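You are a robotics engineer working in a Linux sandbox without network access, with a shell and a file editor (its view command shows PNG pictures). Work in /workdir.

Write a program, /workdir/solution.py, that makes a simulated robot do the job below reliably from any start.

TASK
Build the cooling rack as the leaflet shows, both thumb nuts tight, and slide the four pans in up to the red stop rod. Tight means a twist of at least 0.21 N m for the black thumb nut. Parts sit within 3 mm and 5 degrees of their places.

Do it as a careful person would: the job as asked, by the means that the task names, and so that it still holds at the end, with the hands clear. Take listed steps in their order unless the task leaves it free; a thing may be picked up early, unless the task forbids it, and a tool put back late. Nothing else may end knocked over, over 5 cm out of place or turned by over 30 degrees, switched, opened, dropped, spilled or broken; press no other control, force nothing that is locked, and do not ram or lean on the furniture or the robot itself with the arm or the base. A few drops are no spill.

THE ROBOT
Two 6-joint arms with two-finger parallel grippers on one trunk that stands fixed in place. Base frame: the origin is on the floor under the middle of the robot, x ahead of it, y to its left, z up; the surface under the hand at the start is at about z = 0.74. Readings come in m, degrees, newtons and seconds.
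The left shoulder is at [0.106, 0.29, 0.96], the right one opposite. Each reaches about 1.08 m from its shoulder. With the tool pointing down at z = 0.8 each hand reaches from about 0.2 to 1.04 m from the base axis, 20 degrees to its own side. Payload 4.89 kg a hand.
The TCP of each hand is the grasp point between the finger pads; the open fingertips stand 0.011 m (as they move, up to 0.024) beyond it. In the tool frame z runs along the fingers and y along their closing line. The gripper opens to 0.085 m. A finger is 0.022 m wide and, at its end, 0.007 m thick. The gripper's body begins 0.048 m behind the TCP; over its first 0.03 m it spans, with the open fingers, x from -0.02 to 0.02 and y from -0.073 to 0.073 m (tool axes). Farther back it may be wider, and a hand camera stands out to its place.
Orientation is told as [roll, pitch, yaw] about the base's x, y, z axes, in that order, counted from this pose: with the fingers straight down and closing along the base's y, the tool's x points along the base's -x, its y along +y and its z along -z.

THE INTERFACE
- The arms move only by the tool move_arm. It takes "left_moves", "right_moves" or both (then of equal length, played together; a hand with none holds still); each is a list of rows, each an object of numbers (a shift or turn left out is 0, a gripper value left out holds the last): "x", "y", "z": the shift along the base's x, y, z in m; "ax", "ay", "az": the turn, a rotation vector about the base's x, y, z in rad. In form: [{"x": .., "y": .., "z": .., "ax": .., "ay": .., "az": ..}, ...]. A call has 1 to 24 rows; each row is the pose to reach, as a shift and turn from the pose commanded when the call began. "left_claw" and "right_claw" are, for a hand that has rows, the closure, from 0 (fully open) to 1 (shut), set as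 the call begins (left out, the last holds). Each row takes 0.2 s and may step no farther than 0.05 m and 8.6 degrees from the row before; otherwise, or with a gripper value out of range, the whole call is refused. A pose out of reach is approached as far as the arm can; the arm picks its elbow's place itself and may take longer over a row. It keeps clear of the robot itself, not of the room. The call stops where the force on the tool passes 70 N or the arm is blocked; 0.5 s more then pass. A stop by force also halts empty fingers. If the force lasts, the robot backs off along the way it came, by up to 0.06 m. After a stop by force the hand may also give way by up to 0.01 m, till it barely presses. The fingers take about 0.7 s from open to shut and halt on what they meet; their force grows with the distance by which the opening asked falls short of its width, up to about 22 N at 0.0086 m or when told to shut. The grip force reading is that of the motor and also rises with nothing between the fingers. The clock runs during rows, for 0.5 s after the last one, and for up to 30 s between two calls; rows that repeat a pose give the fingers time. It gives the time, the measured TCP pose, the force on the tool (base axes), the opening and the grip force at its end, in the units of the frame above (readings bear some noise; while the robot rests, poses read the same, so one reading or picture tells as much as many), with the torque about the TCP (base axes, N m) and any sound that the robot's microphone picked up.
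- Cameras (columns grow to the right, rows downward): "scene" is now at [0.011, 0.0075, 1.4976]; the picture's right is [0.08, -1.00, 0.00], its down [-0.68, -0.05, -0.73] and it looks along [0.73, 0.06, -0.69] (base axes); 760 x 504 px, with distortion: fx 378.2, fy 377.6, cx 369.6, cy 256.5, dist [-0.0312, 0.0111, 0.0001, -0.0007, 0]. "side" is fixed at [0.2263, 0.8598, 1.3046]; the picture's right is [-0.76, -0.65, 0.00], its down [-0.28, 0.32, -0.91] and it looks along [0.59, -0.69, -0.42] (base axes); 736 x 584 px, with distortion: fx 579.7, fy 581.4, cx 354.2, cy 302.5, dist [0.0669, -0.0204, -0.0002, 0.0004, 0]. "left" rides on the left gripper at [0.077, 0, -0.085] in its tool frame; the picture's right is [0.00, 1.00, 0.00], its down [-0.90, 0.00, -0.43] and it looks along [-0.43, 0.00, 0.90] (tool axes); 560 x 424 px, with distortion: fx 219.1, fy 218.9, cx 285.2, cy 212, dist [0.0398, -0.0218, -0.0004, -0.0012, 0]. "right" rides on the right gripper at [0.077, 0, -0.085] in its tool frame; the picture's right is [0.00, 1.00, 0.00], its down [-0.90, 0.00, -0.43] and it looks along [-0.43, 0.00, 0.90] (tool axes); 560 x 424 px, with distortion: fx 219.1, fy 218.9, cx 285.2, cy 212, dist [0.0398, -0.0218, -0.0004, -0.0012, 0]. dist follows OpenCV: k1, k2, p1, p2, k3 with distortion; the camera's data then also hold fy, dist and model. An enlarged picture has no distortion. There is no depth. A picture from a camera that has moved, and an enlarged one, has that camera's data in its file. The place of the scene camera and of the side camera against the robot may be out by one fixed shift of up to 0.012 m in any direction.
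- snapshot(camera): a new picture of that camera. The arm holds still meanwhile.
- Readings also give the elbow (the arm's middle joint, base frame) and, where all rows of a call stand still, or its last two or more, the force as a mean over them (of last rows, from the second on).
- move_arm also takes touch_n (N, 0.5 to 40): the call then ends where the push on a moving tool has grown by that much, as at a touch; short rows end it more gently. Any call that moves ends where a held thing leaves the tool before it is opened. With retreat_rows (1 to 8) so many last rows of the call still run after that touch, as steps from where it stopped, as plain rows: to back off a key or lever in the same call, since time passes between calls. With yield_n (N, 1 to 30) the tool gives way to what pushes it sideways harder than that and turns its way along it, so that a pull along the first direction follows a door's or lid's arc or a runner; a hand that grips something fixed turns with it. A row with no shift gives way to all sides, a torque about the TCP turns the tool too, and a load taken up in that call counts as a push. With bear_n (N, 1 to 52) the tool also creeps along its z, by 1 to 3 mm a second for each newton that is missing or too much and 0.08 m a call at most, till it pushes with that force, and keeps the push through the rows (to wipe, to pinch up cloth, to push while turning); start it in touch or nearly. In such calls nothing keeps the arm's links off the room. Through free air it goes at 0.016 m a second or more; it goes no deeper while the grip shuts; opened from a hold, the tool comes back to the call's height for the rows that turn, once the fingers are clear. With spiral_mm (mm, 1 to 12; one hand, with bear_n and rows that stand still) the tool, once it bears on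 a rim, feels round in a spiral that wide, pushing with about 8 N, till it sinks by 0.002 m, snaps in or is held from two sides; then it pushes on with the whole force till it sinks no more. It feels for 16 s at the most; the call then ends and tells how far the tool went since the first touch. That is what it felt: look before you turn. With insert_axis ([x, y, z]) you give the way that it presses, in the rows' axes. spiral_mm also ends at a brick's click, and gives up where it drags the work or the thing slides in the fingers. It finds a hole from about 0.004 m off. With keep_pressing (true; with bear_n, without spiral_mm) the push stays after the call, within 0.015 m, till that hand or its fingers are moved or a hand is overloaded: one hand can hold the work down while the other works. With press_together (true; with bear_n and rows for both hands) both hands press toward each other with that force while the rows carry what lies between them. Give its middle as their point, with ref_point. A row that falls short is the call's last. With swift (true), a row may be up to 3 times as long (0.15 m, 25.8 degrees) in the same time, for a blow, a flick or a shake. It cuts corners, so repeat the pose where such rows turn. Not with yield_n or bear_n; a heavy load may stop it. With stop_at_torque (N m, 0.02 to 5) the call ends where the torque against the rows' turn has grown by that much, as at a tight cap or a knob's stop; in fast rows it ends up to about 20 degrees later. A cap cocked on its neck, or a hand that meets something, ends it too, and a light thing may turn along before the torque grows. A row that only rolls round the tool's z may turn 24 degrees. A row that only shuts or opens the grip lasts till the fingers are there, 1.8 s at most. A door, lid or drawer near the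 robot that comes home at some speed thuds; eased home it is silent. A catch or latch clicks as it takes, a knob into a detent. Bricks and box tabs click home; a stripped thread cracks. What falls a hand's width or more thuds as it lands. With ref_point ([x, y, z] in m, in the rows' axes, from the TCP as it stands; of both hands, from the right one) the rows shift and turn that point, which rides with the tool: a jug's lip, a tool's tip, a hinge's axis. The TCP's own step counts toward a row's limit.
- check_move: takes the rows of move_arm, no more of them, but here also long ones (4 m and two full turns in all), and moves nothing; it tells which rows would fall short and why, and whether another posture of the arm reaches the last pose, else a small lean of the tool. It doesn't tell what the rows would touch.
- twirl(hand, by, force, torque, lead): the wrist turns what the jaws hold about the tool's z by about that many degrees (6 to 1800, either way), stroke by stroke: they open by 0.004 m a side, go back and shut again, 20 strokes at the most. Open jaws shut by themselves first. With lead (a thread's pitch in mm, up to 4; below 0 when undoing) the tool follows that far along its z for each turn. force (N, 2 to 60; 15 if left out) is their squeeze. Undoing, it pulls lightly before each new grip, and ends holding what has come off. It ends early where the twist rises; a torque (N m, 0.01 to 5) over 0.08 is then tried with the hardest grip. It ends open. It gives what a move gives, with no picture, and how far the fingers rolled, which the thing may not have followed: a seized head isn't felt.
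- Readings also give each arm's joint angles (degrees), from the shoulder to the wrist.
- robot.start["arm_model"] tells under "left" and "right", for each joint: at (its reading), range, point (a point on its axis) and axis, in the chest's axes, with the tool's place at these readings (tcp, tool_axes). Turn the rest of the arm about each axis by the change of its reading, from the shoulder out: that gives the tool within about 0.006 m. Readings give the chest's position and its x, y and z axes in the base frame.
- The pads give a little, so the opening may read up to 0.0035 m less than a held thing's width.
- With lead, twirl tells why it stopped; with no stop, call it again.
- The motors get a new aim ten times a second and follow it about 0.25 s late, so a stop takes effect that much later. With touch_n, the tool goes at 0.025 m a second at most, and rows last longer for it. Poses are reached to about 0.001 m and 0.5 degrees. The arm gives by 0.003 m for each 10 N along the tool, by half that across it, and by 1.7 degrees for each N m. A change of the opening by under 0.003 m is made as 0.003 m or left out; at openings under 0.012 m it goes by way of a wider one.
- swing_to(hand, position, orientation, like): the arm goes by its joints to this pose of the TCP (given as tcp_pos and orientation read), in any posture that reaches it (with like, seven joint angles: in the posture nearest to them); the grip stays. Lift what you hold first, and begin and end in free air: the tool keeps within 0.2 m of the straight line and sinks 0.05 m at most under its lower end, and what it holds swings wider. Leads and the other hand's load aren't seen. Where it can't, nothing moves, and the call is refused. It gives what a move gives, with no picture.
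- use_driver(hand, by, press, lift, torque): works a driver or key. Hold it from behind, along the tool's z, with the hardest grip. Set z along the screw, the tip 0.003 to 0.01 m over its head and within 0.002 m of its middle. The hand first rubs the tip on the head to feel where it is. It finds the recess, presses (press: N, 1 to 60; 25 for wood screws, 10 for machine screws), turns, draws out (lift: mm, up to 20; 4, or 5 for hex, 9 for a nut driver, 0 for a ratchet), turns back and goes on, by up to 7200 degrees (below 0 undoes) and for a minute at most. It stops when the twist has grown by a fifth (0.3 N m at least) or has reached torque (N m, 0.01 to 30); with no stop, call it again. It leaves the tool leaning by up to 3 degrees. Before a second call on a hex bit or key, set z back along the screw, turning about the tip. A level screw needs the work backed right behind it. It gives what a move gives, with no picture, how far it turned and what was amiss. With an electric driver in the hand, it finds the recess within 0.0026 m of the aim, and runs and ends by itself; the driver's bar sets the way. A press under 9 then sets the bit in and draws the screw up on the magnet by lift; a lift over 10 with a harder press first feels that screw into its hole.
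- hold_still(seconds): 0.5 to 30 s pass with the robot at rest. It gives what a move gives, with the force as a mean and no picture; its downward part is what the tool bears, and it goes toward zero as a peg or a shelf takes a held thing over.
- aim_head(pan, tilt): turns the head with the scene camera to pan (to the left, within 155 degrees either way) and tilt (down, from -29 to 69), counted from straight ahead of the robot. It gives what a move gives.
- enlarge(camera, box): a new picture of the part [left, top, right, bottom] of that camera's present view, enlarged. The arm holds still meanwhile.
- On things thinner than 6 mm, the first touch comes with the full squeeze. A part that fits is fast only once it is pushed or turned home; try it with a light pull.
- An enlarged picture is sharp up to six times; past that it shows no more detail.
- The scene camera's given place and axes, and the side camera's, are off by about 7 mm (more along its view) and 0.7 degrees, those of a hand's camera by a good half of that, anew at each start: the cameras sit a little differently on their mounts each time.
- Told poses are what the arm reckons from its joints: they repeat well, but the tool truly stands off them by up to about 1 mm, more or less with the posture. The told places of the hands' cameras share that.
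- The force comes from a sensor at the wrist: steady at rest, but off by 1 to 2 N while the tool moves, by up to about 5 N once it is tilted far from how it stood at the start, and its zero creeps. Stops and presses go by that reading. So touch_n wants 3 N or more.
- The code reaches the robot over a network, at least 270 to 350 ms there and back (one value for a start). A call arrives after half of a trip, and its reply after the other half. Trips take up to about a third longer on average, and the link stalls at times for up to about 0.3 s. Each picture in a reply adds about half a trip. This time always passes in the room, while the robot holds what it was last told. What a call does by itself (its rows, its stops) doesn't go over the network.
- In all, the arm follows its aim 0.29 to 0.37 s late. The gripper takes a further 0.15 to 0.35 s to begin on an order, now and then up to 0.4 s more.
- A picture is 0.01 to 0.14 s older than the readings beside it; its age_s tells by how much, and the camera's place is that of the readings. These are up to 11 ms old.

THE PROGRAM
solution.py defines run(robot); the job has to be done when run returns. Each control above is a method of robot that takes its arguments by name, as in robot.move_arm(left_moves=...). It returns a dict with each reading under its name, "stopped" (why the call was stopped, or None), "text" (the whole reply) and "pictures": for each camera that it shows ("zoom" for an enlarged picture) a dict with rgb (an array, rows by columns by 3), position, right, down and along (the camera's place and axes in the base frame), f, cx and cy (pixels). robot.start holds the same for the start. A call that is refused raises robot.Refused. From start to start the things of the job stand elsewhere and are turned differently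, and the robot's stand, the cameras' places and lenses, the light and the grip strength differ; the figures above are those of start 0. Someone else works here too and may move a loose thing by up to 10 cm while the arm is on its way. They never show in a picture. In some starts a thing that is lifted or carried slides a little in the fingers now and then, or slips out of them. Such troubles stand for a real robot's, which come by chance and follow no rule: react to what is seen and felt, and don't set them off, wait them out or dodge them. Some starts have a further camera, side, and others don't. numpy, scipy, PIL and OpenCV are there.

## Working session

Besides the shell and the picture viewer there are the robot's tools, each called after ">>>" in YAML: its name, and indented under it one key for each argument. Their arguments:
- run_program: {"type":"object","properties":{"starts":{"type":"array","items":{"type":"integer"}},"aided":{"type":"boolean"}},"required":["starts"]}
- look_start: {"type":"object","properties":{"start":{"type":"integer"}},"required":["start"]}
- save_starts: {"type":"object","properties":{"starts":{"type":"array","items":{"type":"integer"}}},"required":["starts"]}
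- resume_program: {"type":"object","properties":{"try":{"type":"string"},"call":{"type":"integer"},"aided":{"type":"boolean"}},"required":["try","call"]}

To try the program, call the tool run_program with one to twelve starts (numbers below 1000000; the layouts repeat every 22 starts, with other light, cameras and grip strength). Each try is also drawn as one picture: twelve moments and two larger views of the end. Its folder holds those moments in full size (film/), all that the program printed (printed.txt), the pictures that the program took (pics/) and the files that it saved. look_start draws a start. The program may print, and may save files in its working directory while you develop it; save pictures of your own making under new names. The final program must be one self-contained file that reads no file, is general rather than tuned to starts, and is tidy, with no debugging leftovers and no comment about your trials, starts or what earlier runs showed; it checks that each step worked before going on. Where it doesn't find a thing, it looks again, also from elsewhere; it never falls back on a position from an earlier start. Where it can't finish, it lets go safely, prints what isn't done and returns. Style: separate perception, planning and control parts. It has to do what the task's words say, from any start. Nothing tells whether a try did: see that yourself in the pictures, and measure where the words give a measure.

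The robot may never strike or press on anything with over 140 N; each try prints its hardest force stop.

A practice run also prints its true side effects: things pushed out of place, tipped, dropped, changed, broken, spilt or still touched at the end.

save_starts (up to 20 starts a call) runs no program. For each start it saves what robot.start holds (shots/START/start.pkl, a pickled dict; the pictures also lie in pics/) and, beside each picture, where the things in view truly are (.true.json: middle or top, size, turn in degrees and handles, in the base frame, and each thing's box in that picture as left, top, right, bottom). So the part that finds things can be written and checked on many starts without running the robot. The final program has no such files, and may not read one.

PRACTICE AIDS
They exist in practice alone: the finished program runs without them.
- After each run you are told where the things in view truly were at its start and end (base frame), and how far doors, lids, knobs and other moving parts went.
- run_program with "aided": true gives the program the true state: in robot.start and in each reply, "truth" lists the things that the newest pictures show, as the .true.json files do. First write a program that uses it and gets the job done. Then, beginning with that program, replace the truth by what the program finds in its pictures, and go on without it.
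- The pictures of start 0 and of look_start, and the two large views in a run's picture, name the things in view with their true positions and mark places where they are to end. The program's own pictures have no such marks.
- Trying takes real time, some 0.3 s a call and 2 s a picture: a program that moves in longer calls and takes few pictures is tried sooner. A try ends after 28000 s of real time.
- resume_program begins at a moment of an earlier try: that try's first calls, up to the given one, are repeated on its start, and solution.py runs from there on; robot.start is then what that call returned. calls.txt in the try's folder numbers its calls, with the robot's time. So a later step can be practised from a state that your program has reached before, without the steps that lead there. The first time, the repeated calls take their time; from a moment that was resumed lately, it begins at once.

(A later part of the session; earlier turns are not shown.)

```bash
cd /workdir && ls && wc -l src/*.py && cat build.sh
```

```text
build.sh
crop.py
dev.py
e1.py
ed.py
exp
keep
lib.py
lib_old.py
lint.py
mg.sh
o1.txt
o2.txt
o3.txt
pics
runs
s2.py
s3.py
s4.py
sheet.py
shots
solution.py
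src
start0
stats.py
t1.py
t10.py
t11.py
t12.py
t13.py
t14.py
t15.py
t16.py
t17.py
t18.py
t19.py
t2.py
t20.py
t21.py
t22.py
t23.py
t24.py
t25.py
t3.py
t4.py
t5.py
t6.py
t7.py
t8.py
t9.py
tr.sh
trace.txt
vw.py
   119 src/00_geometry.py
   347 src/01_shapes.py
   101 src/02_arm.py
   270 src/03_fitting.py
   297 src/04_finding.py
   417 src/05_planning.py
   114 src/06_rig.py
   458 src/07_skills.py
   209 src/08_job.py
  2332 total
#!/bin/bash
cd /workdir; python3 - "$@" <<'PY'
import sys,glob
parts=[open(f).read().strip('\n') for f in sorted(glob.glob('src/0*.py'))+sys.argv[1:]]
open('solution.py','w').write('\n\n\n'.join(parts)+'\n')
open('lib.py','w').write('\n\n\n'.join(open(f).read().strip('\n') for f in sorted(glob.glob('src/0*.py')))+'\n')
PY
python3 -c "import solution"
```

```bash
cd /workdir && cat src/07*.py
```

```text
# ======================================================================================
# Control, part 2: handling one part
# ======================================================================================

PARKED = {hand: tool_pose((0.40, 0.76 * SIDE[hand], 1.0)) for hand in HANDS}
HALFWAY = {hand: tool_pose((0.68, 0.3 * SIDE[hand], 1.03), lean=15) for hand in HANDS}
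# How high above its seat a part first meets its holes or studs, and how high it comes to rest on them.
ENGAGEMENT = {"frame": (PEG_LENGTH, 0.0), "rod": (PEG_LENGTH, 0.0), "bar": (STUD_TOP - FRAME_TOP, 0.0),
              "nut": (STUD_TOP - FRAME_TOP - BAR_PLATE, THREAD_LENGTH)}
SEATED = (0.003, 3.0)
# Offsets at which to feel for a hole. They reach farthest along the line of sight (x), where a picture tells least.
ASIDES = sorted(level_grid(0.003, 0.001).reshape(-1, 3), key=lambda step: math.hypot(step[0], 1.5 * step[1]))[:19]


class Handler:
    """Takes parts, carries them and seats them, looking and feeling at each stage."""

    def __init__(self, world, rig, planner):
        self.world, self.rig, self.planner = world, rig, planner
        self.hold = None

    # ---- moving ----

    def load(self, hand):
        return self.hold if self.hold and self.hold.hand == hand else None

    def move(self, hand, poses, pace, opening=None, **options):
        """Moves through the poses, minding the load; tells whether the hand arrived."""
        arrived = self.rig.move(hand, poses, pace, opening, **options)
        if self.hold:
            holder, part, grip, grasp = self.hold[:4]
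            part.pose = self.rig.tools[holder] @ grip if holder == hand else part.pose
            if self.rig.width(holder) < 0.45 * grasp.width:
                try:
                    self.let_go(holder, grasp.opening)
                finally:
                    self.world.lose(part, *self.landings(part))
                raise Setback(f"the {part.kind} slipped out of the fingers")
        return arrived

    def landings(self, part):
        """Where a part that has slipped may have come down in the rack or in the holder."""
        world = self.world
        places = [world.base.pose @ seat.pose for seat in SEATS if seat.kind == part.kind]
        places += [world.holder.pose @ slot for slot in HOLDER_SLOTS.get(part.kind, [])]
        falls = [part.pose[2, 3] - pose[2, 3] - THREAD_LENGTH * (part.kind == "nut")
                 for pose in places if gap(pose, part.pose)[0] < 0.09]
        return [shift(z=-fall) @ part.pose for fall in sorted(falls) if fall > -0.005][:1]

    def travel(self, hand, goal, opening=None):
        hold, start = self.load(hand), self.rig.tools[hand]
        find = partial(self.planner.route, hand, opening=max(self.rig.width(hand), opening or 0), hold=hold)
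        routes = [find(start, goal)]
        if routes[0] is None:
            routes = [find(start, HALFWAY[hand]), find(HALFWAY[hand], goal)]
        if any(route is None for route in routes):
            raise Setback(f"the {hand} hand has no clear way")
        if not self.move(hand, np.concatenate(routes)[1:], CARRY if hold else TRAVEL, opening):
            raise Setback(f"the {hand} hand was stopped on its way")

    def can_travel(self, hand, goal):
        return self.planner.route(hand, self.rig.tools[hand], goal, self.rig.width(hand)) is not None and (
            self.planner.clearance(hand, goal[None], self.rig.width(hand))[0] > 2 * self.planner.MARGIN)

    def park(self, hand):
        if not close(self.rig.tools[hand], PARKED[hand], 0.02, 10):
            self.travel(hand, PARKED[hand])

    def let_go(self, hand, opening, distance=STAND_OFF):
        if self.load(hand):
            self.hold.part.carrier = self.hold = None
        self.rig.grip(hand, opening)
        self.move(hand, [backed(self.rig.tools[hand], distance)], NEAR)

    # ---- looking ----

    def locate(self, hand, part, guess):
        """Where a part that is not in this hand stands, by the hand's camera; None if it is not near the guess."""
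        view = self.rig.look(hand, extent(part.shape, guess))
        about = shift(*apply(guess, part.shape.middle))
        doubts = [((0.003, 0.003, 0.0007), (0.3, 0.3, 1.5)), ((0.005, 0.005, 0.003), (2, 2, 4)),
                  ((0.005, 0.005, 0.004), (7, 7, 7))]
        screens = self.world.obstacles(part)
        for pose in [guess, guess @ RESTS["nut"][1][0]] if part.kind == "nut" else [guess]:
            fit = fit_likeliest(view, part.shape, [(pose, freedom(pose, *doubt, about)) for doubt in doubts], screens)
            if convincing(fit) and not (part.kind == "nut" and wrong_way_up(view, "nut", fit.pose, screens)):
                return fit.pose
        return None

    def regard(self, *other_poses):
        """Measures how the part sits in the fingers; gives the view, which also shows the part's other poses.

        One picture tells distance poorly. So the first, taken before the part has moved, serves as the yardstick.
        """
        hand, part, grip, _, _, bias = self.hold
        view = self.rig.look(hand, extent(part.shape, part.pose, *other_poses), 0.025)
        tool = self.rig.tool_in(view)
        expected = grip if bias is None else shift(*bias) @ grip
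        fit = fit_in_hand(view, part.shape, tool, expected, self.world.obstacles(part), carried=bias is not None)
        if fit.share < GOOD_SHARE:
            raise Setback(f"the {part.kind} is not seen in the fingers as it should be")
        seen = inverse(tool) @ fit.pose
        if bias is None:
            middle = part.shape.points.mean(axis=0)
            ray = unit(apply(seen, middle) - CAMERA_PLACE)
            excess = ray @ (apply(seen, middle) - apply(grip, middle))
            bias = ray * (excess if abs(excess) < 0.0025 else 0.0)
        self.hold = self.hold._replace(grip=shift(*-bias) @ seen, bias=bias)
        part.pose = tool @ self.hold.grip
        return view

    def rack_in(self, view):
        """The rack's pose as this very view shows it, so that the camera's own error cancels."""
        world, shape = self.world, Shape().include(self.world.base.shape, np.eye(4))
        frames = [part for part in world.riders(world.base) if part.kind == "frame"]
        for frame in frames:
            shape.include(frame.shape, frame.slot)
        doubts = [((0.0008, 0.0008, 0.0004), (0.12, 0.12, 0.2)), ((0.005, 0.005, 0.0004), (0.12, 0.12, 1.5))]
        guesses = [(world.base.pose, freedom(world.base.pose, *doubt)) for doubt in doubts]
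        fit = fit_likeliest(view, shape, guesses, world.obstacles(world.base, *frames), lead=0.2)
        if fit.share < 0.4 and fit.count >= 100:
            raise Setback("the rack is no longer where it was seen")
        return fit.pose if fit.share >= 0.5 and fit.count >= 30 else world.base.pose

    def inspections(self, hand, part, pose):
        """Views of a part in the rack: from where the hand is, if that will do, and then from farther off."""
        if part.kind != "pan":
            yield self.rig.look(hand, extent(part.shape, pose), 0.03)
        for heading, lean in ((10, 50), (35, 55), (25, 35), (-15, 60)):
            lookout = look_pose(apply(pose, part.shape.middle), 0.28, -SIDE[hand] * heading, lean, 0)
            if self.can_travel(hand, lookout):
                self.travel(hand, lookout)
                yield self.rig.look(hand, extent(part.shape, pose), 0.03)

    def misfit(self, hand, part, slot):
        """The step from a part's slot in the rack to where it is seen."""
        guess, sightings = self.world.base.pose @ slot, []
        guesses = [(guess, freedom(guess, [shifts] * 3, [turns] * 3))
                   for shifts, turns in ((0.0007, 0.4), (0.003, 1.5))]
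        for view in self.inspections(hand, part, guess):
            sightings.append((fit_likeliest(view, part.shape, guesses, self.world.obstacles(part)), view))
            if sightings[-1][0].share >= CLOSE_SHARE:
                break
        fit, view = max(sightings, key=lambda sighting: sighting[0].share, default=(Fit(guess, 0, 0), None))
        if fit.share < (GOOD_SHARE + CLOSE_SHARE) / 2:
            self.world.lose(part, guess)
            raise Setback(f"the {part.kind} is not seen in its place")
        part.pose, miss = fit.pose, difference(self.rack_in(view) @ slot, fit.pose)
        if part.kind in ("pan", "nut") and abs(miss[2]) < 0.0025:
            # These lie flat on what bears them, so a small miss in height is mostly one of the distance seen.
            ray = part.middle - place(view.pose)
            miss[:3] -= 0.6 * miss[2] * ray / ray[2]
        return miss

    # ---- taking and passing on ----

    def take(self, part, stance):
        """Closes a hand on a part that rests somewhere or is in the other hand; gives the new hold."""
        hand, grasp = stance.hand, stance.grasp
        self.planner.failed_grips.append(stance_tool(stance, part.pose))
        for _ in range(3):
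            expected = part.pose
            self.travel(hand, backed(stance_tool(stance, expected)), grasp.opening)
            seen = self.locate(hand, part, expected)
            part.pose = expected if seen is None else seen
            if seen is None and part.carrier is None:
                self.world.lose(part, expected)
            if seen is None or not close(seen, expected, 0.03, 25):
                raise Setback(f"the {part.kind} no longer lies as it was seen")
            if close(seen, expected, 0.005, 4):
                break
        tool = stance_tool(stance, part.pose)
        if not self.move(hand, [backed(tool, 0.04), tool], NEAR, touch_n=6):
            nearly = gap(self.rig.tools[hand], tool)[0] < 0.003
            self.move(hand, [backed(self.rig.tools[hand], 0.002 if nearly else STAND_OFF)], NEAR)
            if not nearly:
                raise Setback(f"the fingers met something on their way to the {part.kind}")
        if not -0.0012 < grasp.width - self.rig.grip(hand, 0) < min(0.005, 0.55 * grasp.width):
            self.let_go(hand, grasp.opening)
            raise Setback(f"the fingers did not close on the {part.kind} alone")
        self.planner.failed_grips.pop()
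        return Hold(hand, part, inverse(self.rig.tools[hand]) @ part.pose @ stance.twin, grasp, part.pose)

    def pick_up(self, part, stance):
        self.hold, part.carrier = self.take(part, stance), IN_HAND
        self.regard()
        way_out, tool = stance.station.entry, shift(*self.planner.side_step(part)) @ self.rig.tools[stance.hand]
        self.move(stance.hand, [shift(*step) @ tool for step in (0.001 * Z, way_out[2] / 2 * Z, way_out)], GENTLE)

    def tool_for(self, part_pose, offset=(0, 0, 0)):
        return shift(*offset) @ part_pose @ inverse(self.hold.grip)

    def set_down(self, pose):
        hand, part, _, grasp = self.hold[:4]
        with contextlib.suppress(Setback):
            self.regard()
        self.move(hand, [self.tool_for(pose, 0.02 * Z)], NEAR, touch_n=6)
        self.move(hand, [self.tool_for(pose, -0.001 * Z)], CREEP, touch_n=4)
        if part.kind in HOLDER_SLOTS and self.height_over(pose) > 0.01:
            self.move(hand, [self.tool_for(pose, LIFTS[part.kind])], NEAR)
            raise Setback(f"the {part.kind} does not come to rest")
        self.let_go(hand, grasp.opening)
        part.pose = pose

    def put_back(self):
        """Leaves the held part where it was taken, or else on a free spot of the table."""
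        hand = self.hold.hand
        self.park(OTHER[hand])
        for pose in self.planner.resting_places(self.hold)[:8]:
            above = self.tool_for(pose, LIFTS[self.hold.part.kind])
            if self.planner.route(hand, self.rig.tools[hand], above, self.rig.width(hand), self.hold) is not None:
                self.travel(hand, above)
                return self.set_down(pose)
        raise Setback(f"no place was found to leave the {self.hold.part.kind}")

    def put_down_here(self):
        """Lowers the held part till something bears it."""
        hand, part, _, grasp = self.hold[:4]
        height = apply(part.pose, part.shape.skin)[:, 2].min() - self.world.table_z
        self.move(hand, [shift(z=-height) @ self.rig.tools[hand]], NEAR, touch_n=5)
        self.let_go(hand, grasp.opening)

    def hand_over(self, taker):
        self.regard()
        giver, self.hold = self.hold, self.take(self.hold.part, taker)._replace(origin=self.hold.origin)
        try:
            self.regard()
        finally:
            self.let_go(giver.hand, giver.grasp.opening)

    def bring(self, part, seat):
        """Takes a part, by as many legs as it needs, to the entry of its seat; gives its slot in the rack."""
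        for _ in range(8):
            plan = self.planner.next_leg(part, self.world.base.pose @ seat.pose, self.hold)
            if plan is None:
                raise Setback(f"no way was found to bring the {part.kind} to its place")
            pick, put, taker = plan[1]
            self.park(OTHER[put.hand])
            if pick:
                self.pick_up(part, pick)
            self.travel(put.hand, self.tool_for(put.station.pose @ put.twin, put.station.entry))
            if put.station.kind == "seat":
                return seat.pose @ put.twin
            if put.station.kind == "table":
                self.set_down(put.station.pose @ put.twin)
            else:
                self.hand_over(taker._replace(twin=inverse(put.twin) @ taker.twin))
        raise Setback(f"the {part.kind} got no nearer to its place")

    # ---- seating ----

    def line_up(self, slot):
        """Brings the held part square to the entry of its slot; gives the slot's pose as seen from there."""
        hand, entry = self.hold.hand, ENTRIES[self.hold.part.kind]
        for _ in range(4):
            goal = self.rack_in(self.regard(self.world.base.pose @ slot)) @ slot
            if close(self.rig.tools[hand], self.tool_for(goal, entry), 0.004, 2):
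                break
            self.travel(hand, self.tool_for(goal, entry))
        return goal

    def height_over(self, goal):
        return (self.rig.measured(self.hold.hand) @ self.hold.grip)[2, 3] - goal[2, 3]

    def press_home(self, goal):
        """Lowers the held part, pushing harder only once it has begun to enter; tells whether it went home."""
        hand, (meets, rests) = self.hold.hand, ENGAGEMENT[self.hold.part.kind]
        self.move(hand, [self.tool_for(goal, (meets + 0.004) * Z)], NEAR, touch_n=6)
        self.move(hand, [self.tool_for(goal, (rests - 0.003) * Z)], (0.0015, 1), touch_n=4)
        home = self.tool_for(goal, (rests - 0.006) * Z)
        if self.height_over(goal) < meets - 0.0003:
            self.move(hand, [home], CREEP, touch_n=11)
        if rests + 0.002 < self.height_over(goal) < meets - 0.005:
            self.move(hand, [home], CREEP, touch_n=20)
        return self.height_over(goal) < rests + 0.002 and (self.hold.part.kind != "nut" or self.on_thread(goal))

    def on_thread(self, goal):
        """Whether the nut has come down to its thread; it may have been pushed up between the fingers instead."""
        try:
            self.regard()
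        except Setback:
            return False
        return self.height_over(goal) < THREAD_LENGTH + 0.0015

    def lower_in(self, slot):
        """Sets the held part into its holes or onto its studs, trying a little aside where it stands on their rims."""
        hand = self.hold.hand
        for aside in [0 * X, *ASIDES]:
            goal = self.line_up(slot)
            above = self.rig.tools[hand]
            line_of_sight = turn(Z, bearing(place(goal) - apply(above, CAMERA_PLACE)))
            if self.press_home(shift(*apply(line_of_sight, aside)) @ goal):
                return
            self.move(hand, [shift(z=0.008) @ self.rig.tools[hand], above], NEAR)
        raise Setback(f"the {self.hold.part.kind} does not go in")

    def slide_in(self, slot):
        """Runs the held pan in just above its ledges, sets it down on them and slides it up to the rod."""
        hand = self.hold.hand
        for _ in range(4):
            goal = self.line_up(slot)
            entry = self.tool_for(goal @ shift(*ENTRIES["pan"] @ slot[:3, :3]))
            way = [self.tool_for(goal @ shift(*np.array(offset) @ slot[:3, :3]))
                   for offset in ((-0.14, 0, PAN_FLOAT), (-0.03, 0, PAN_FLOAT), (-0.012, 0, 0.001), (0, 0, 0.0003))]
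            if self.move(hand, way[:3], NEAR, touch_n=5):
                self.move(hand, way[3:], CREEP, touch_n=5)
            if gap(self.rig.tools[hand], way[3])[0] < 0.014:
                return
            self.move(hand, [shift(z=entry[2, 3] - self.rig.tools[hand][2, 3]) @ self.rig.tools[hand], entry], NEAR)
        raise Setback("the pan does not go in")

    def nudge(self, hand, part, grasp, miss):
        """Takes a pan in the rack by its wall again and shifts it by what it is off."""
        tool = part.pose @ grasp.pose
        self.travel(hand, backed(tool), grasp.opening)
        if self.move(hand, [tool], NEAR, touch_n=6):
            self.rig.grip(hand, 0)
            goal = nudged(part.pose, -miss * (1, 1, 0, 0, 0, 1)) @ grasp.pose
            self.move(hand, [shift(-0.006, 0, 0.002) @ goal, goal], CREEP, touch_n=6)
        self.let_go(hand, grasp.opening)

    def install(self, part, seat):
        """Puts a part into the rack and sees that it sits right; a nut is left at the top of its thread."""
        slot = self.bring(part, seat)
        hand, grasp = self.hold.hand, self.hold.grasp
        if part.kind == "pan":
            self.slide_in(slot)
        else:
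            self.lower_in(slot)
            slot = slot @ shift(z=ENGAGEMENT[part.kind][1])
        self.let_go(hand, grasp.opening)
        miss = self.misfit(hand, part, slot)
        for _ in range(3 if part.kind == "pan" else 0):
            if np.all(np.abs(miss[:2]) < (0.0009, 0.0015)) or norm(miss[:3]) > 0.02:
                break
            self.nudge(hand, part, grasp, miss)
            miss = self.misfit(hand, part, slot)
        if not close(np.eye(4), nudged(np.eye(4), miss), *SEATED):
            raise Setback(f"the {part.kind} sits {1000 * norm(miss[:3]):.1f} mm off its place")
        part.carrier, part.slot = self.world.base, slot


class NutDriver:
    """Runs a thumb nut down its stud stroke by stroke, and tightens it by the torque felt at the wrist."""

    AIMED_TWIST, SURE_TWIST = 0.34, 0.27
    FREE_TURNING = 1500
    STAND_OFF = 0.035

    def __init__(self, handler, nut, seat):
        self.handler, self.rig, self.nut, self.seat = handler, handler.rig, nut, seat
        self.turned = 360 * (THREAD_LENGTH - nut.slot[2, 3] + seat.pose[2, 3]) / THREAD_PITCH
        self.stroke, self.axis, self.heading = None, None, 0.0

    def height(self, turned):
        return max(0.0, THREAD_LENGTH - THREAD_PITCH * turned / 360)

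    def tool(self, heading, turned):
        return self.axis @ flat_pose(0, 0, self.height(turned), heading) @ self.stroke.grasp.pose

    def reach_for_nut(self):
        handler, world = self.handler, self.handler.world
        self.axis = world.base.pose @ self.seat.pose
        self.stroke = handler.planner.stroke(self.nut, self.axis)
        if self.stroke is None:
            raise Setback("no hand can turn the nut")
        hand, grasp, first, last = self.stroke
        handler.park(OTHER[hand])
        self.heading = (first + last) / 2
        handler.travel(hand, backed(self.tool(self.heading, self.turned), self.STAND_OFF), grasp.opening)
        guesses = [self.axis @ shift(z=height) for height in (self.height(self.turned), THREAD_LENGTH, 0)]
        view = self.rig.look(hand, extent(self.nut.shape, *guesses), 0.03)
        spread = freedom(self.axis, (0.001, 0.001, 0.002), (1, 1, 1))
        fit = fit_likeliest(view, self.nut.shape, [(guess, spread) for guess in guesses], world.obstacles(self.nut))
        if fit.share < GOOD_SHARE:
            world.lose(self.nut, guesses[0])
            raise Setback("the nut is not on its stud")
        self.axis = shift(*place(handler.rack_in(view) @ self.seat.pose) - place(self.axis)) @ self.axis
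        if not handler.move(hand, [self.tool(self.heading, self.turned)], NEAR, touch_n=6):
            handler.let_go(hand, grasp.opening, self.STAND_OFF)
            raise Setback("the fingers met something on their way to the nut")

    def turn_back(self):
        """Opens and turns back to the start of the stroke."""
        hand, grasp, first, _ = self.stroke
        self.rig.grip(hand, grasp.opening)
        headings = np.linspace(self.heading, first, 2 + int(abs(first - self.heading) / (16 if grasp.cost else 23)))
        self.rig.play(hand, [self.tool(heading, self.turned) for heading in headings[1:]], swift=True)
        self.heading = first

    def clamp(self):
        if abs(self.rig.grip(self.stroke.hand, 0) - self.stroke.grasp.width) > 0.005:
            raise Setback("the fingers did not close on the nut")

    def turn_on(self, last, step, **options):
        """Turns the nut clockwise to the last heading; tells whether it got there."""
        hand, grasp = self.stroke[:2]
        headings = np.linspace(self.heading, last, 1 + math.ceil((self.heading - last) / step))[1:]
        rows = [self.tool(heading, self.turned + self.heading - heading) for heading in headings]
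        arrived = self.rig.play(hand, rows, **options)
        reached = yaw_of(inverse(self.axis) @ self.rig.tools[hand] @ inverse(grasp.pose))
        turned = self.heading - last if arrived else (self.heading - reached + 20) % 360 - 20
        self.heading, self.turned = self.heading - turned, self.turned + turned
        self.nut.slot = self.seat.pose @ shift(z=self.height(self.turned))
        return arrived

    def run_down(self):
        """Turns till the nut resists."""
        limit = self.turned + 1.6 * 360 * THREAD_LENGTH / THREAD_PITCH
        while self.turned < limit:
            self.turn_back()
            self.clamp()
            upright = self.stroke.grasp.cost == 0
            early = bool(self.turned + self.heading - self.stroke.last <= self.FREE_TURNING)
            brisk, torque = upright and early, 0.13 if upright else 0.22 if early else 0.16
            if not self.turn_on(self.stroke.last, 20 if brisk else 8, swift=brisk, stop_at_torque=torque):
                return
        raise Setback("the nut turns without getting tight")

    def idle_twist(self):
        """The torque that the open hand reads."""
        hand, grasp = self.stroke[:2]
        readings = []
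        for _ in range(3):
            self.rig.grip(hand, grasp.opening)
            readings.append(self.rig.twist(hand, place(self.axis)))
        return float(np.mean(readings))

    def pull_tight(self):
        """Turns on in small steps till the torque is reached or the fingers slip; gives the most that was felt."""
        self.turn_back()
        idle, twists, most = self.idle_twist(), [0.0, 0.0], 0.0
        self.clamp()
        while self.heading - 3 > self.stroke.last and len(twists) < 26 and most < self.AIMED_TWIST:
            self.turn_on(self.heading - 3, 3)
            twists.append(self.rig.twist(self.stroke.hand, place(self.axis)) - idle)
            most = max(most, np.mean(twists[-2:]))
            if np.mean(twists[-2:]) < max(most - 0.12, 0.06 if len(twists) > 8 else -1):
                break
        return float(most - max(0.0, self.idle_twist() - idle))

    def tighten(self):
        self.reach_for_nut()
        hand, grasp = self.stroke[:2]
        twist = 0.0
        try:
            for _ in range(12):
                self.run_down()
                twist = self.pull_tight()
                if twist >= self.SURE_TWIST:
                    break
        finally:
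            self.handler.let_go(hand, grasp.opening, self.STAND_OFF)
        miss = self.handler.misfit(hand, self.nut, self.seat.pose)
        if twist < self.SURE_TWIST or norm(miss[:3]) > SEATED[0]:
            raise Setback(f"the nut took {twist:.2f} N m and sits {1000 * norm(miss[:3]):.1f} mm off its place")
        self.nut.slot = self.seat.pose
        return twist
```

```bash
cd /workdir && cat src/08*.py && cat src/06*.py
```

```text
# ======================================================================================
# The job
# ======================================================================================

class Job:
    """Goes through the leaflet's steps, looking over the table before each."""

    TRIES = 8
    # Heading (toward the robot's middle), lean and roll of the views by which a hand's camera is calibrated.
    CALIBRATION_VIEWS = [(55, 40, 50), (30, 25, 0), (0, 45, 0), (30, 50, -90), (30, 25, -90), (30, 30, -170),
                         (15, 35, -130), (15, 35, -45), (15, 30, 45)]

    def __init__(self, robot):
        self.world, self.rig = World(), Rig(robot)
        self.planner = Planner(self.world, {hand: Arm(hand, robot.start) for hand in HANDS}, self.rig.tools)
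        self.handler = Handler(self.world, self.rig, self.planner)
        self.earlier_views, self.chosen, self.done = (), {}, []

    # ---- getting to know the table ----

    def clear_view(self):
        """Draws both hands aside, high over whatever stands on the table."""
        for hand in HANDS:
            poses = [self.rig.tools[hand].copy(), PARKED[hand].copy(), PARKED[hand]]
            poses[0][2, 3] = poses[1][2, 3] = max(poses[0][2, 3], TABLE_HEIGHT + 0.31)
            self.rig.move(hand, poses, TRAVEL, 0.03)

    def find_table(self):
        for pan, tilt in ((0, 42), (-20, 42), (20, 42), (0, 55)):
            outline = table_outline(self.rig.glance("scene"), self.world.table_z)
            if outline is not None:
                self.world.table_outline = outline
                return
            self.rig.call("aim_head", pan=pan, tilt=tilt)
        raise Setback("the table is not in view")

    def scene_views(self):
        """The two overlapping halves of the table, enlarged."""
        (front, right), (back, left) = self.world.table_outline.min(axis=0), self.world.table_outline.max(axis=0)
        z, overlap = self.world.table_z, 0.62 * (left - right)
        corners = ((front, z), (back - 0.08, z + 0.27))
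        views = [self.rig.look("scene", [(x, y, height) for x, height in corners for y in ys])
                 for ys in ((left - overlap, left), (right, right + overlap))]
        for view, hand in itertools.product(views, filter(self.handler.load, HANDS)):
            view.screens.append((self.planner.arms[hand].screen(self.rig.tools[hand]), np.eye(4)))
        return views

    def other_views(self):
        """Views of the table from elsewhere, by the hands."""
        middle = self.world.table_outline.mean(axis=0)
        for hand in HANDS:
            for ahead, aside, lean in ((-0.1, 0.0, 50), (-0.2, 0.35, 25), (0.0, 0.3, 35), (-0.15, 0.05, 25),
                                       (0.08, 0.05, 35), (0.1, 0.4, 45)):
                target = (middle[0] + ahead, middle[1] + SIDE[hand] * aside, self.world.table_z)
                lookout = look_pose(target, 0.5, bearing(target - self.planner.arms[hand].root), lean, 0)
                if self.handler.can_travel(hand, lookout):
                    self.handler.travel(hand, lookout)
                    yield self.rig.look(hand, [target], 0.3)
            self.handler.park(hand)

    def survey(self, enough, rough=False):
        """Looks over the table, and goes on looking from elsewhere while not `enough` is known."""
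        def zoom(camera):
            return None if rough or self.handler.hold else partial(self.rig.look, camera, margin=0.03)

        for hand in HANDS:
            if not self.handler.load(hand):
                self.handler.park(hand)
        survey = Survey(self.world, self.scene_views(), rough, self.earlier_views, zoom("scene"))
        survey.update()
        for view in () if enough() or self.handler.hold else self.other_views():
            Survey(self.world, [view], rough, zoom=zoom(view.camera)).seek_missing()
            if enough():
                break
        return survey

    def calibrate_scene(self, survey, landmarks):
        world = self.world
        self.rig.mounts["scene"], poses, _ = best_mount(list(landmarks.values()), 0.012, 0.8)
        for thing in world.things:
            world.put(thing, None)
        for thing, pose in zip(landmarks, poses):
            world.put(thing, pose)
        world.table_outline = table_outline(self.rig.lenses["scene"], world.table_z)
        Survey(world, survey.views).seek_missing()

    def calibrate_hand(self, hand):
        """Finds how the hand's camera sits on its mount, from several views of the base; gives the base's pose."""
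        base, sightings = self.world.base, []
        guess, spread = base.pose, freedom(base.pose, (0.02, 0.02, 0.005), (0.3, 0.3, 2))
        pose, miss = guess, np.inf
        for heading, lean, roll in self.CALIBRATION_VIEWS:
            lookout = look_pose(place(guess), 0.3, -SIDE[hand] * heading, lean, -SIDE[hand] * roll)
            if len(sightings) < 6 and self.handler.can_travel(hand, lookout):
                self.handler.travel(hand, lookout)
                view = self.rig.look(hand, extent(base.shape, pose), 0.025)
                doubt = freedom(pose, [0.01 / (1 + len(sightings))] * 3, (0.6, 0.6, 1))
                fit = fit_pose(view, base.shape, pose, doubt, self.world.obstacles(base))
                if fit.share > 0.75:
                    sightings.append((view.told, inverse(view.pose) @ fit.pose))
                    landmark = Landmark(base.shape, guess, spread, sightings)
                    self.rig.mounts[hand], (pose,), miss = best_mount([landmark], 0.006, 0.5)
        self.handler.park(hand)
        if len(sightings) < 4 or miss > 0.0008:
            raise Setback(f"the views of the base by the {hand} hand do not agree")
        return pose

    def prepare(self):
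        world = self.world
        self.find_table()
        survey = self.survey(lambda: world.base.seen and world.holder.seen, rough=True)
        if not (world.base.seen and world.holder.seen):
            raise Setback("the base and the holder with the frames are not both found")
        landmarks = {thing: survey.landmark(thing) for thing in world.things
                     if thing.pose is not None and thing.kind in ("base", "pan", "bar", "holder")}
        self.calibrate_scene(survey, landmarks)
        left, right = (self.calibrate_hand(hand) for hand in HANDS)
        middle = nudged(left, difference(left, right) / 2)
        pose = flat_pose(*place(middle), yaw_of(middle))
        rise, world.table_z = pose[2, 3] - BASE_HEIGHT - world.table_z, pose[2, 3] - BASE_HEIGHT
        landmarks = {thing: landmark._replace(guess=shift(z=rise) @ landmark.guess)
                     for thing, landmark in landmarks.items()}
        landmarks[world.base] = landmarks[world.base]._replace(guess=pose, spread=np.zeros((6, 6)))
        self.calibrate_scene(survey, landmarks)

    # ---- building ----

    def check_rack(self):
        if not self.world.base.seen:
            raise Setback("the rack is not seen as it was built")

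    def choose_part(self, seat, parts):
        """The part that was begun with if it can still be got at, or else the handiest."""
        def trouble(part):
            goal = self.world.base.pose @ seat.pose
            plan = self.planner.next_leg(part, goal) if len(parts) > 1 else None
            if plan is None:
                return np.inf
            return 0 if part is self.chosen.get(seat.name) else 3 * gap(part.pose, goal)[0] + plan[0]

        return min(parts, key=trouble)

    def install(self, seat):
        world, handler = self.world, self.handler

        def found():
            return [part for part in world.spare_parts(seat) if part.seen]

        if handler.hold and handler.hold.part.kind not in HOLDER_SLOTS:
            with contextlib.suppress(Setback):
                handler.put_back()
        survey = self.survey(lambda: world.base.seen and found() and all(part.pose is not None for part in world.parts))
        self.check_rack()
        if not found():
            raise Setback(f"the {seat.name} is not found")
        if seat.name not in self.chosen:
            self.earlier_views = survey.views
        self.chosen[seat.name] = handler.hold.part if handler.hold else self.choose_part(seat, found())
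        handler.install(self.chosen[seat.name], seat)

    def fill(self, seat):
        if seat.name not in self.chosen or self.chosen[seat.name].carrier is not self.world.base:
            self.install(seat)
        if seat.kind == "nut":
            twist = NutDriver(self.handler, self.chosen[seat.name], seat).tighten()
            print(f"The {seat.name} is tight at {twist:.2f} N m.")
        else:
            print(f"The {seat.name} is in place.")

    def persist(self, action, *arguments):
        for tries_left in reversed(range(self.TRIES)):
            try:
                return action(*arguments)
            except Setback as setback:
                if not tries_left:
                    raise
                print(f"Trying again: {setback}.")

    def build(self):
        for seat in SEATS[len(self.done):]:
            self.persist(self.fill, seat)
            self.done.append(seat.name)
        self.survey(lambda: self.world.base.seen)
        self.check_rack()

    def stand_clear(self):
        for release in (self.handler.put_back, self.handler.put_down_here):
            with contextlib.suppress(Setback):
                if self.handler.hold:
                    release()
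        for hand in HANDS:
            with contextlib.suppress(Setback):
                self.handler.park(hand)

    def perform(self):
        try:
            self.clear_view()
            self.persist(self.prepare)
            self.build()
            print("The rack is built and the four pans are in.")
        except Setback as setback:
            left = [seat.name for seat in SEATS if seat.name not in self.done] or ["the last check"]
            print(f"Giving up: {setback}. Not done: {', '.join(left)}.")
        finally:
            self.stand_clear()


def run(robot):
    Job(robot).perform()
# ======================================================================================
# Control, part 1: the robot's calls
# ======================================================================================

class Setback(Exception):
    """Something did not go as planned; the step may be tried again."""


# The longest step of one row, in metres and degrees.
TRAVEL, CARRY, NEAR, GENTLE, CREEP = (0.045, 8.0), (0.028, 6.0), (0.012, 4.0), (0.006, 2.0), (0.002, 1.0)
ROWS_PER_CALL = 24
SHARPEST_ZOOM = 6


def paced(poses, pace):
    """Rows along the poses, slowed at both ends and at bends."""
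    poses = [poses[0]] + [pose for a, b in zip(poses, poses[1:]) for pose in between(a, b, 0.011, 4)]
    steps = np.array([difference(a, b) for a, b in zip(poses, poses[1:])])
    lengths, angles = np.linalg.norm(steps[:, :3], axis=1), np.degrees(np.linalg.norm(steps[:, 3:], axis=1))
    bends = np.linalg.norm(np.diff(unit(steps[:, :3]), axis=0, prepend=0, append=0), axis=1)
    bends = ndimage.gaussian_filter1d(bends[1:] + bends[:-1], 2.5, mode="constant") / 2
    durations = np.max([lengths / pace[0], angles / pace[1], lengths * np.minimum(bends, 0.25) / 0.003], axis=0)
    times = np.concatenate([[0], np.cumsum(durations + 1e-6)])
    marks = np.interp(np.linspace(0, times[-1], math.ceil(times[-1]) + 1)[1:-1], times, np.arange(len(poses)))
    return [nudged(poses[int(mark)], steps[int(mark)] * (mark % 1)) for mark in marks] + [poses[-1]]


class Rig:
    """Moves the hands and takes the pictures. `tools` follows the poses that the hands were last told."""

    def __init__(self, robot):
        self.robot, self.readings = robot, robot.start
        self.mounts = {camera: np.eye(4) for camera in ("scene", *HANDS)}
        self.lenses = {camera: View(camera, robot.start["pictures"][camera], self.mounts) for camera in self.mounts}
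        self.tools = {hand: self.measured(hand) for hand in HANDS}
        self.brackets = {hand: (inverse(self.tools[hand]) @ self.lenses[hand].told, 1) for hand in HANDS}

    def call(self, name, **arguments):
        try:
            return getattr(self.robot, name)(**arguments)
        except self.robot.Refused as refusal:
            raise Setback(f"{name} was refused: {refusal}") from refusal

    def measured(self, hand):
        rotation = Rotation.from_euler("xyz", self.readings[f"{hand}_orientation"], degrees=True).as_matrix()
        return make_pose(rotation, self.readings[f"{hand}_tcp_pos"]) @ TOOL_DOWN

    def width(self, hand):
        return self.readings[f"{hand}_width"]

    def twist(self, hand, pivot):
        """The torque on the tool about the upright line through the pivot."""
        arm = place(self.measured(hand)) - pivot
        return float(self.readings[f"{hand}_moment"][2] + np.cross(arm, self.readings[f"{hand}_force"])[2])

    def play(self, hand, rows, opening=None, **options):
        """Sends the poses as rows; tells whether the hand got to the last one without being stopped."""
        if opening is not None:
            options[f"{hand}_claw"] = float(np.clip(1 - opening / WIDEST_OPENING, 0, 1))
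        for batch in np.array_split(np.array(rows), math.ceil(len(rows) / ROWS_PER_CALL)):
            steps = [difference(self.tools[hand], pose).tolist() for pose in batch]
            options[f"{hand}_moves"] = [dict(zip(("x", "y", "z", "ax", "ay", "az"), step)) for step in steps]
            self.readings = self.call("move_arm", **options)
            measured, short = self.measured(hand), "out of reach" in self.readings["text"]
            trust = 1.0 if self.readings["stopped"] or short else 0.0 if options.get("swift") else 0.25
            self.tools[hand] = nudged(batch[-1], trust * difference(batch[-1], measured))
            if short and not close(batch[-1], measured, 0.002, 1):
                raise Setback(f"the {hand} arm fell short")
            if self.readings["stopped"]:
                return False
        return True

    def move(self, hand, poses, pace, opening=None, **options):
        return self.play(hand, paced([self.tools[hand], *poses], pace), opening, **options)

    def grip(self, hand, opening):
        """Sets the fingers and waits till they stand; gives the width between them."""
        for _ in range(4):
            before = self.width(hand)
            self.play(hand, [self.tools[hand]], opening)
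            squeezing = opening == 0 and self.readings[f"{hand}_finger_force"] > 10
            if squeezing or min(abs(self.width(hand) - opening), abs(self.width(hand) - before)) < 0.001:
                break
        return self.width(hand)

    def view(self, camera, picture):
        view = View(camera, picture, self.mounts)
        if camera in HANDS:
            bracket, count = self.brackets[camera]
            step = difference(bracket, inverse(self.measured(camera)) @ view.told)
            self.brackets[camera] = nudged(bracket, step / (count + 1)), count + 1
            self.tools[camera] = nudged(self.tools[camera], 0.6 * difference(self.tools[camera], self.tool_in(view)))
        view.screens = [(hand_screen(self.width(hand)), self.tools[hand]) for hand in HANDS]
        return view

    def tool_in(self, view):
        """The pose of the tool that carried the view's camera; this is steadier than the tool's own reading."""
        return view.told @ inverse(self.brackets[view.camera][0])

    def glance(self, camera):
        self.lenses[camera] = self.view(camera, self.call("snapshot", camera=camera)["pictures"][camera])
        return self.lenses[camera]

    def look(self, camera, points, margin=0.015):
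        """An enlarged view that takes in the points."""
        lens = copy.copy(self.lenses[camera])
        if camera in HANDS:
            lens.told = self.tools[camera] @ self.brackets[camera][0]
        around = np.reshape(points, (-1, 1, 3)) + margin * np.vstack([np.eye(3), -np.eye(3)])
        pixels = np.clip(lens.project(around.reshape(-1, 3)), 0, lens.size)
        half = lens.size * max(1 / SHARPEST_ZOOM, *(np.ptp(pixels, axis=0) / lens.size)) / 2
        middle = np.clip((pixels.min(axis=0) + pixels.max(axis=0)) / 2, half, lens.size - half)
        box = np.concatenate([middle - half, middle + half]).round().astype(int).tolist()
        return self.view(camera, self.call("enlarge", camera=camera, box=box)["pictures"]["zoom"])
```

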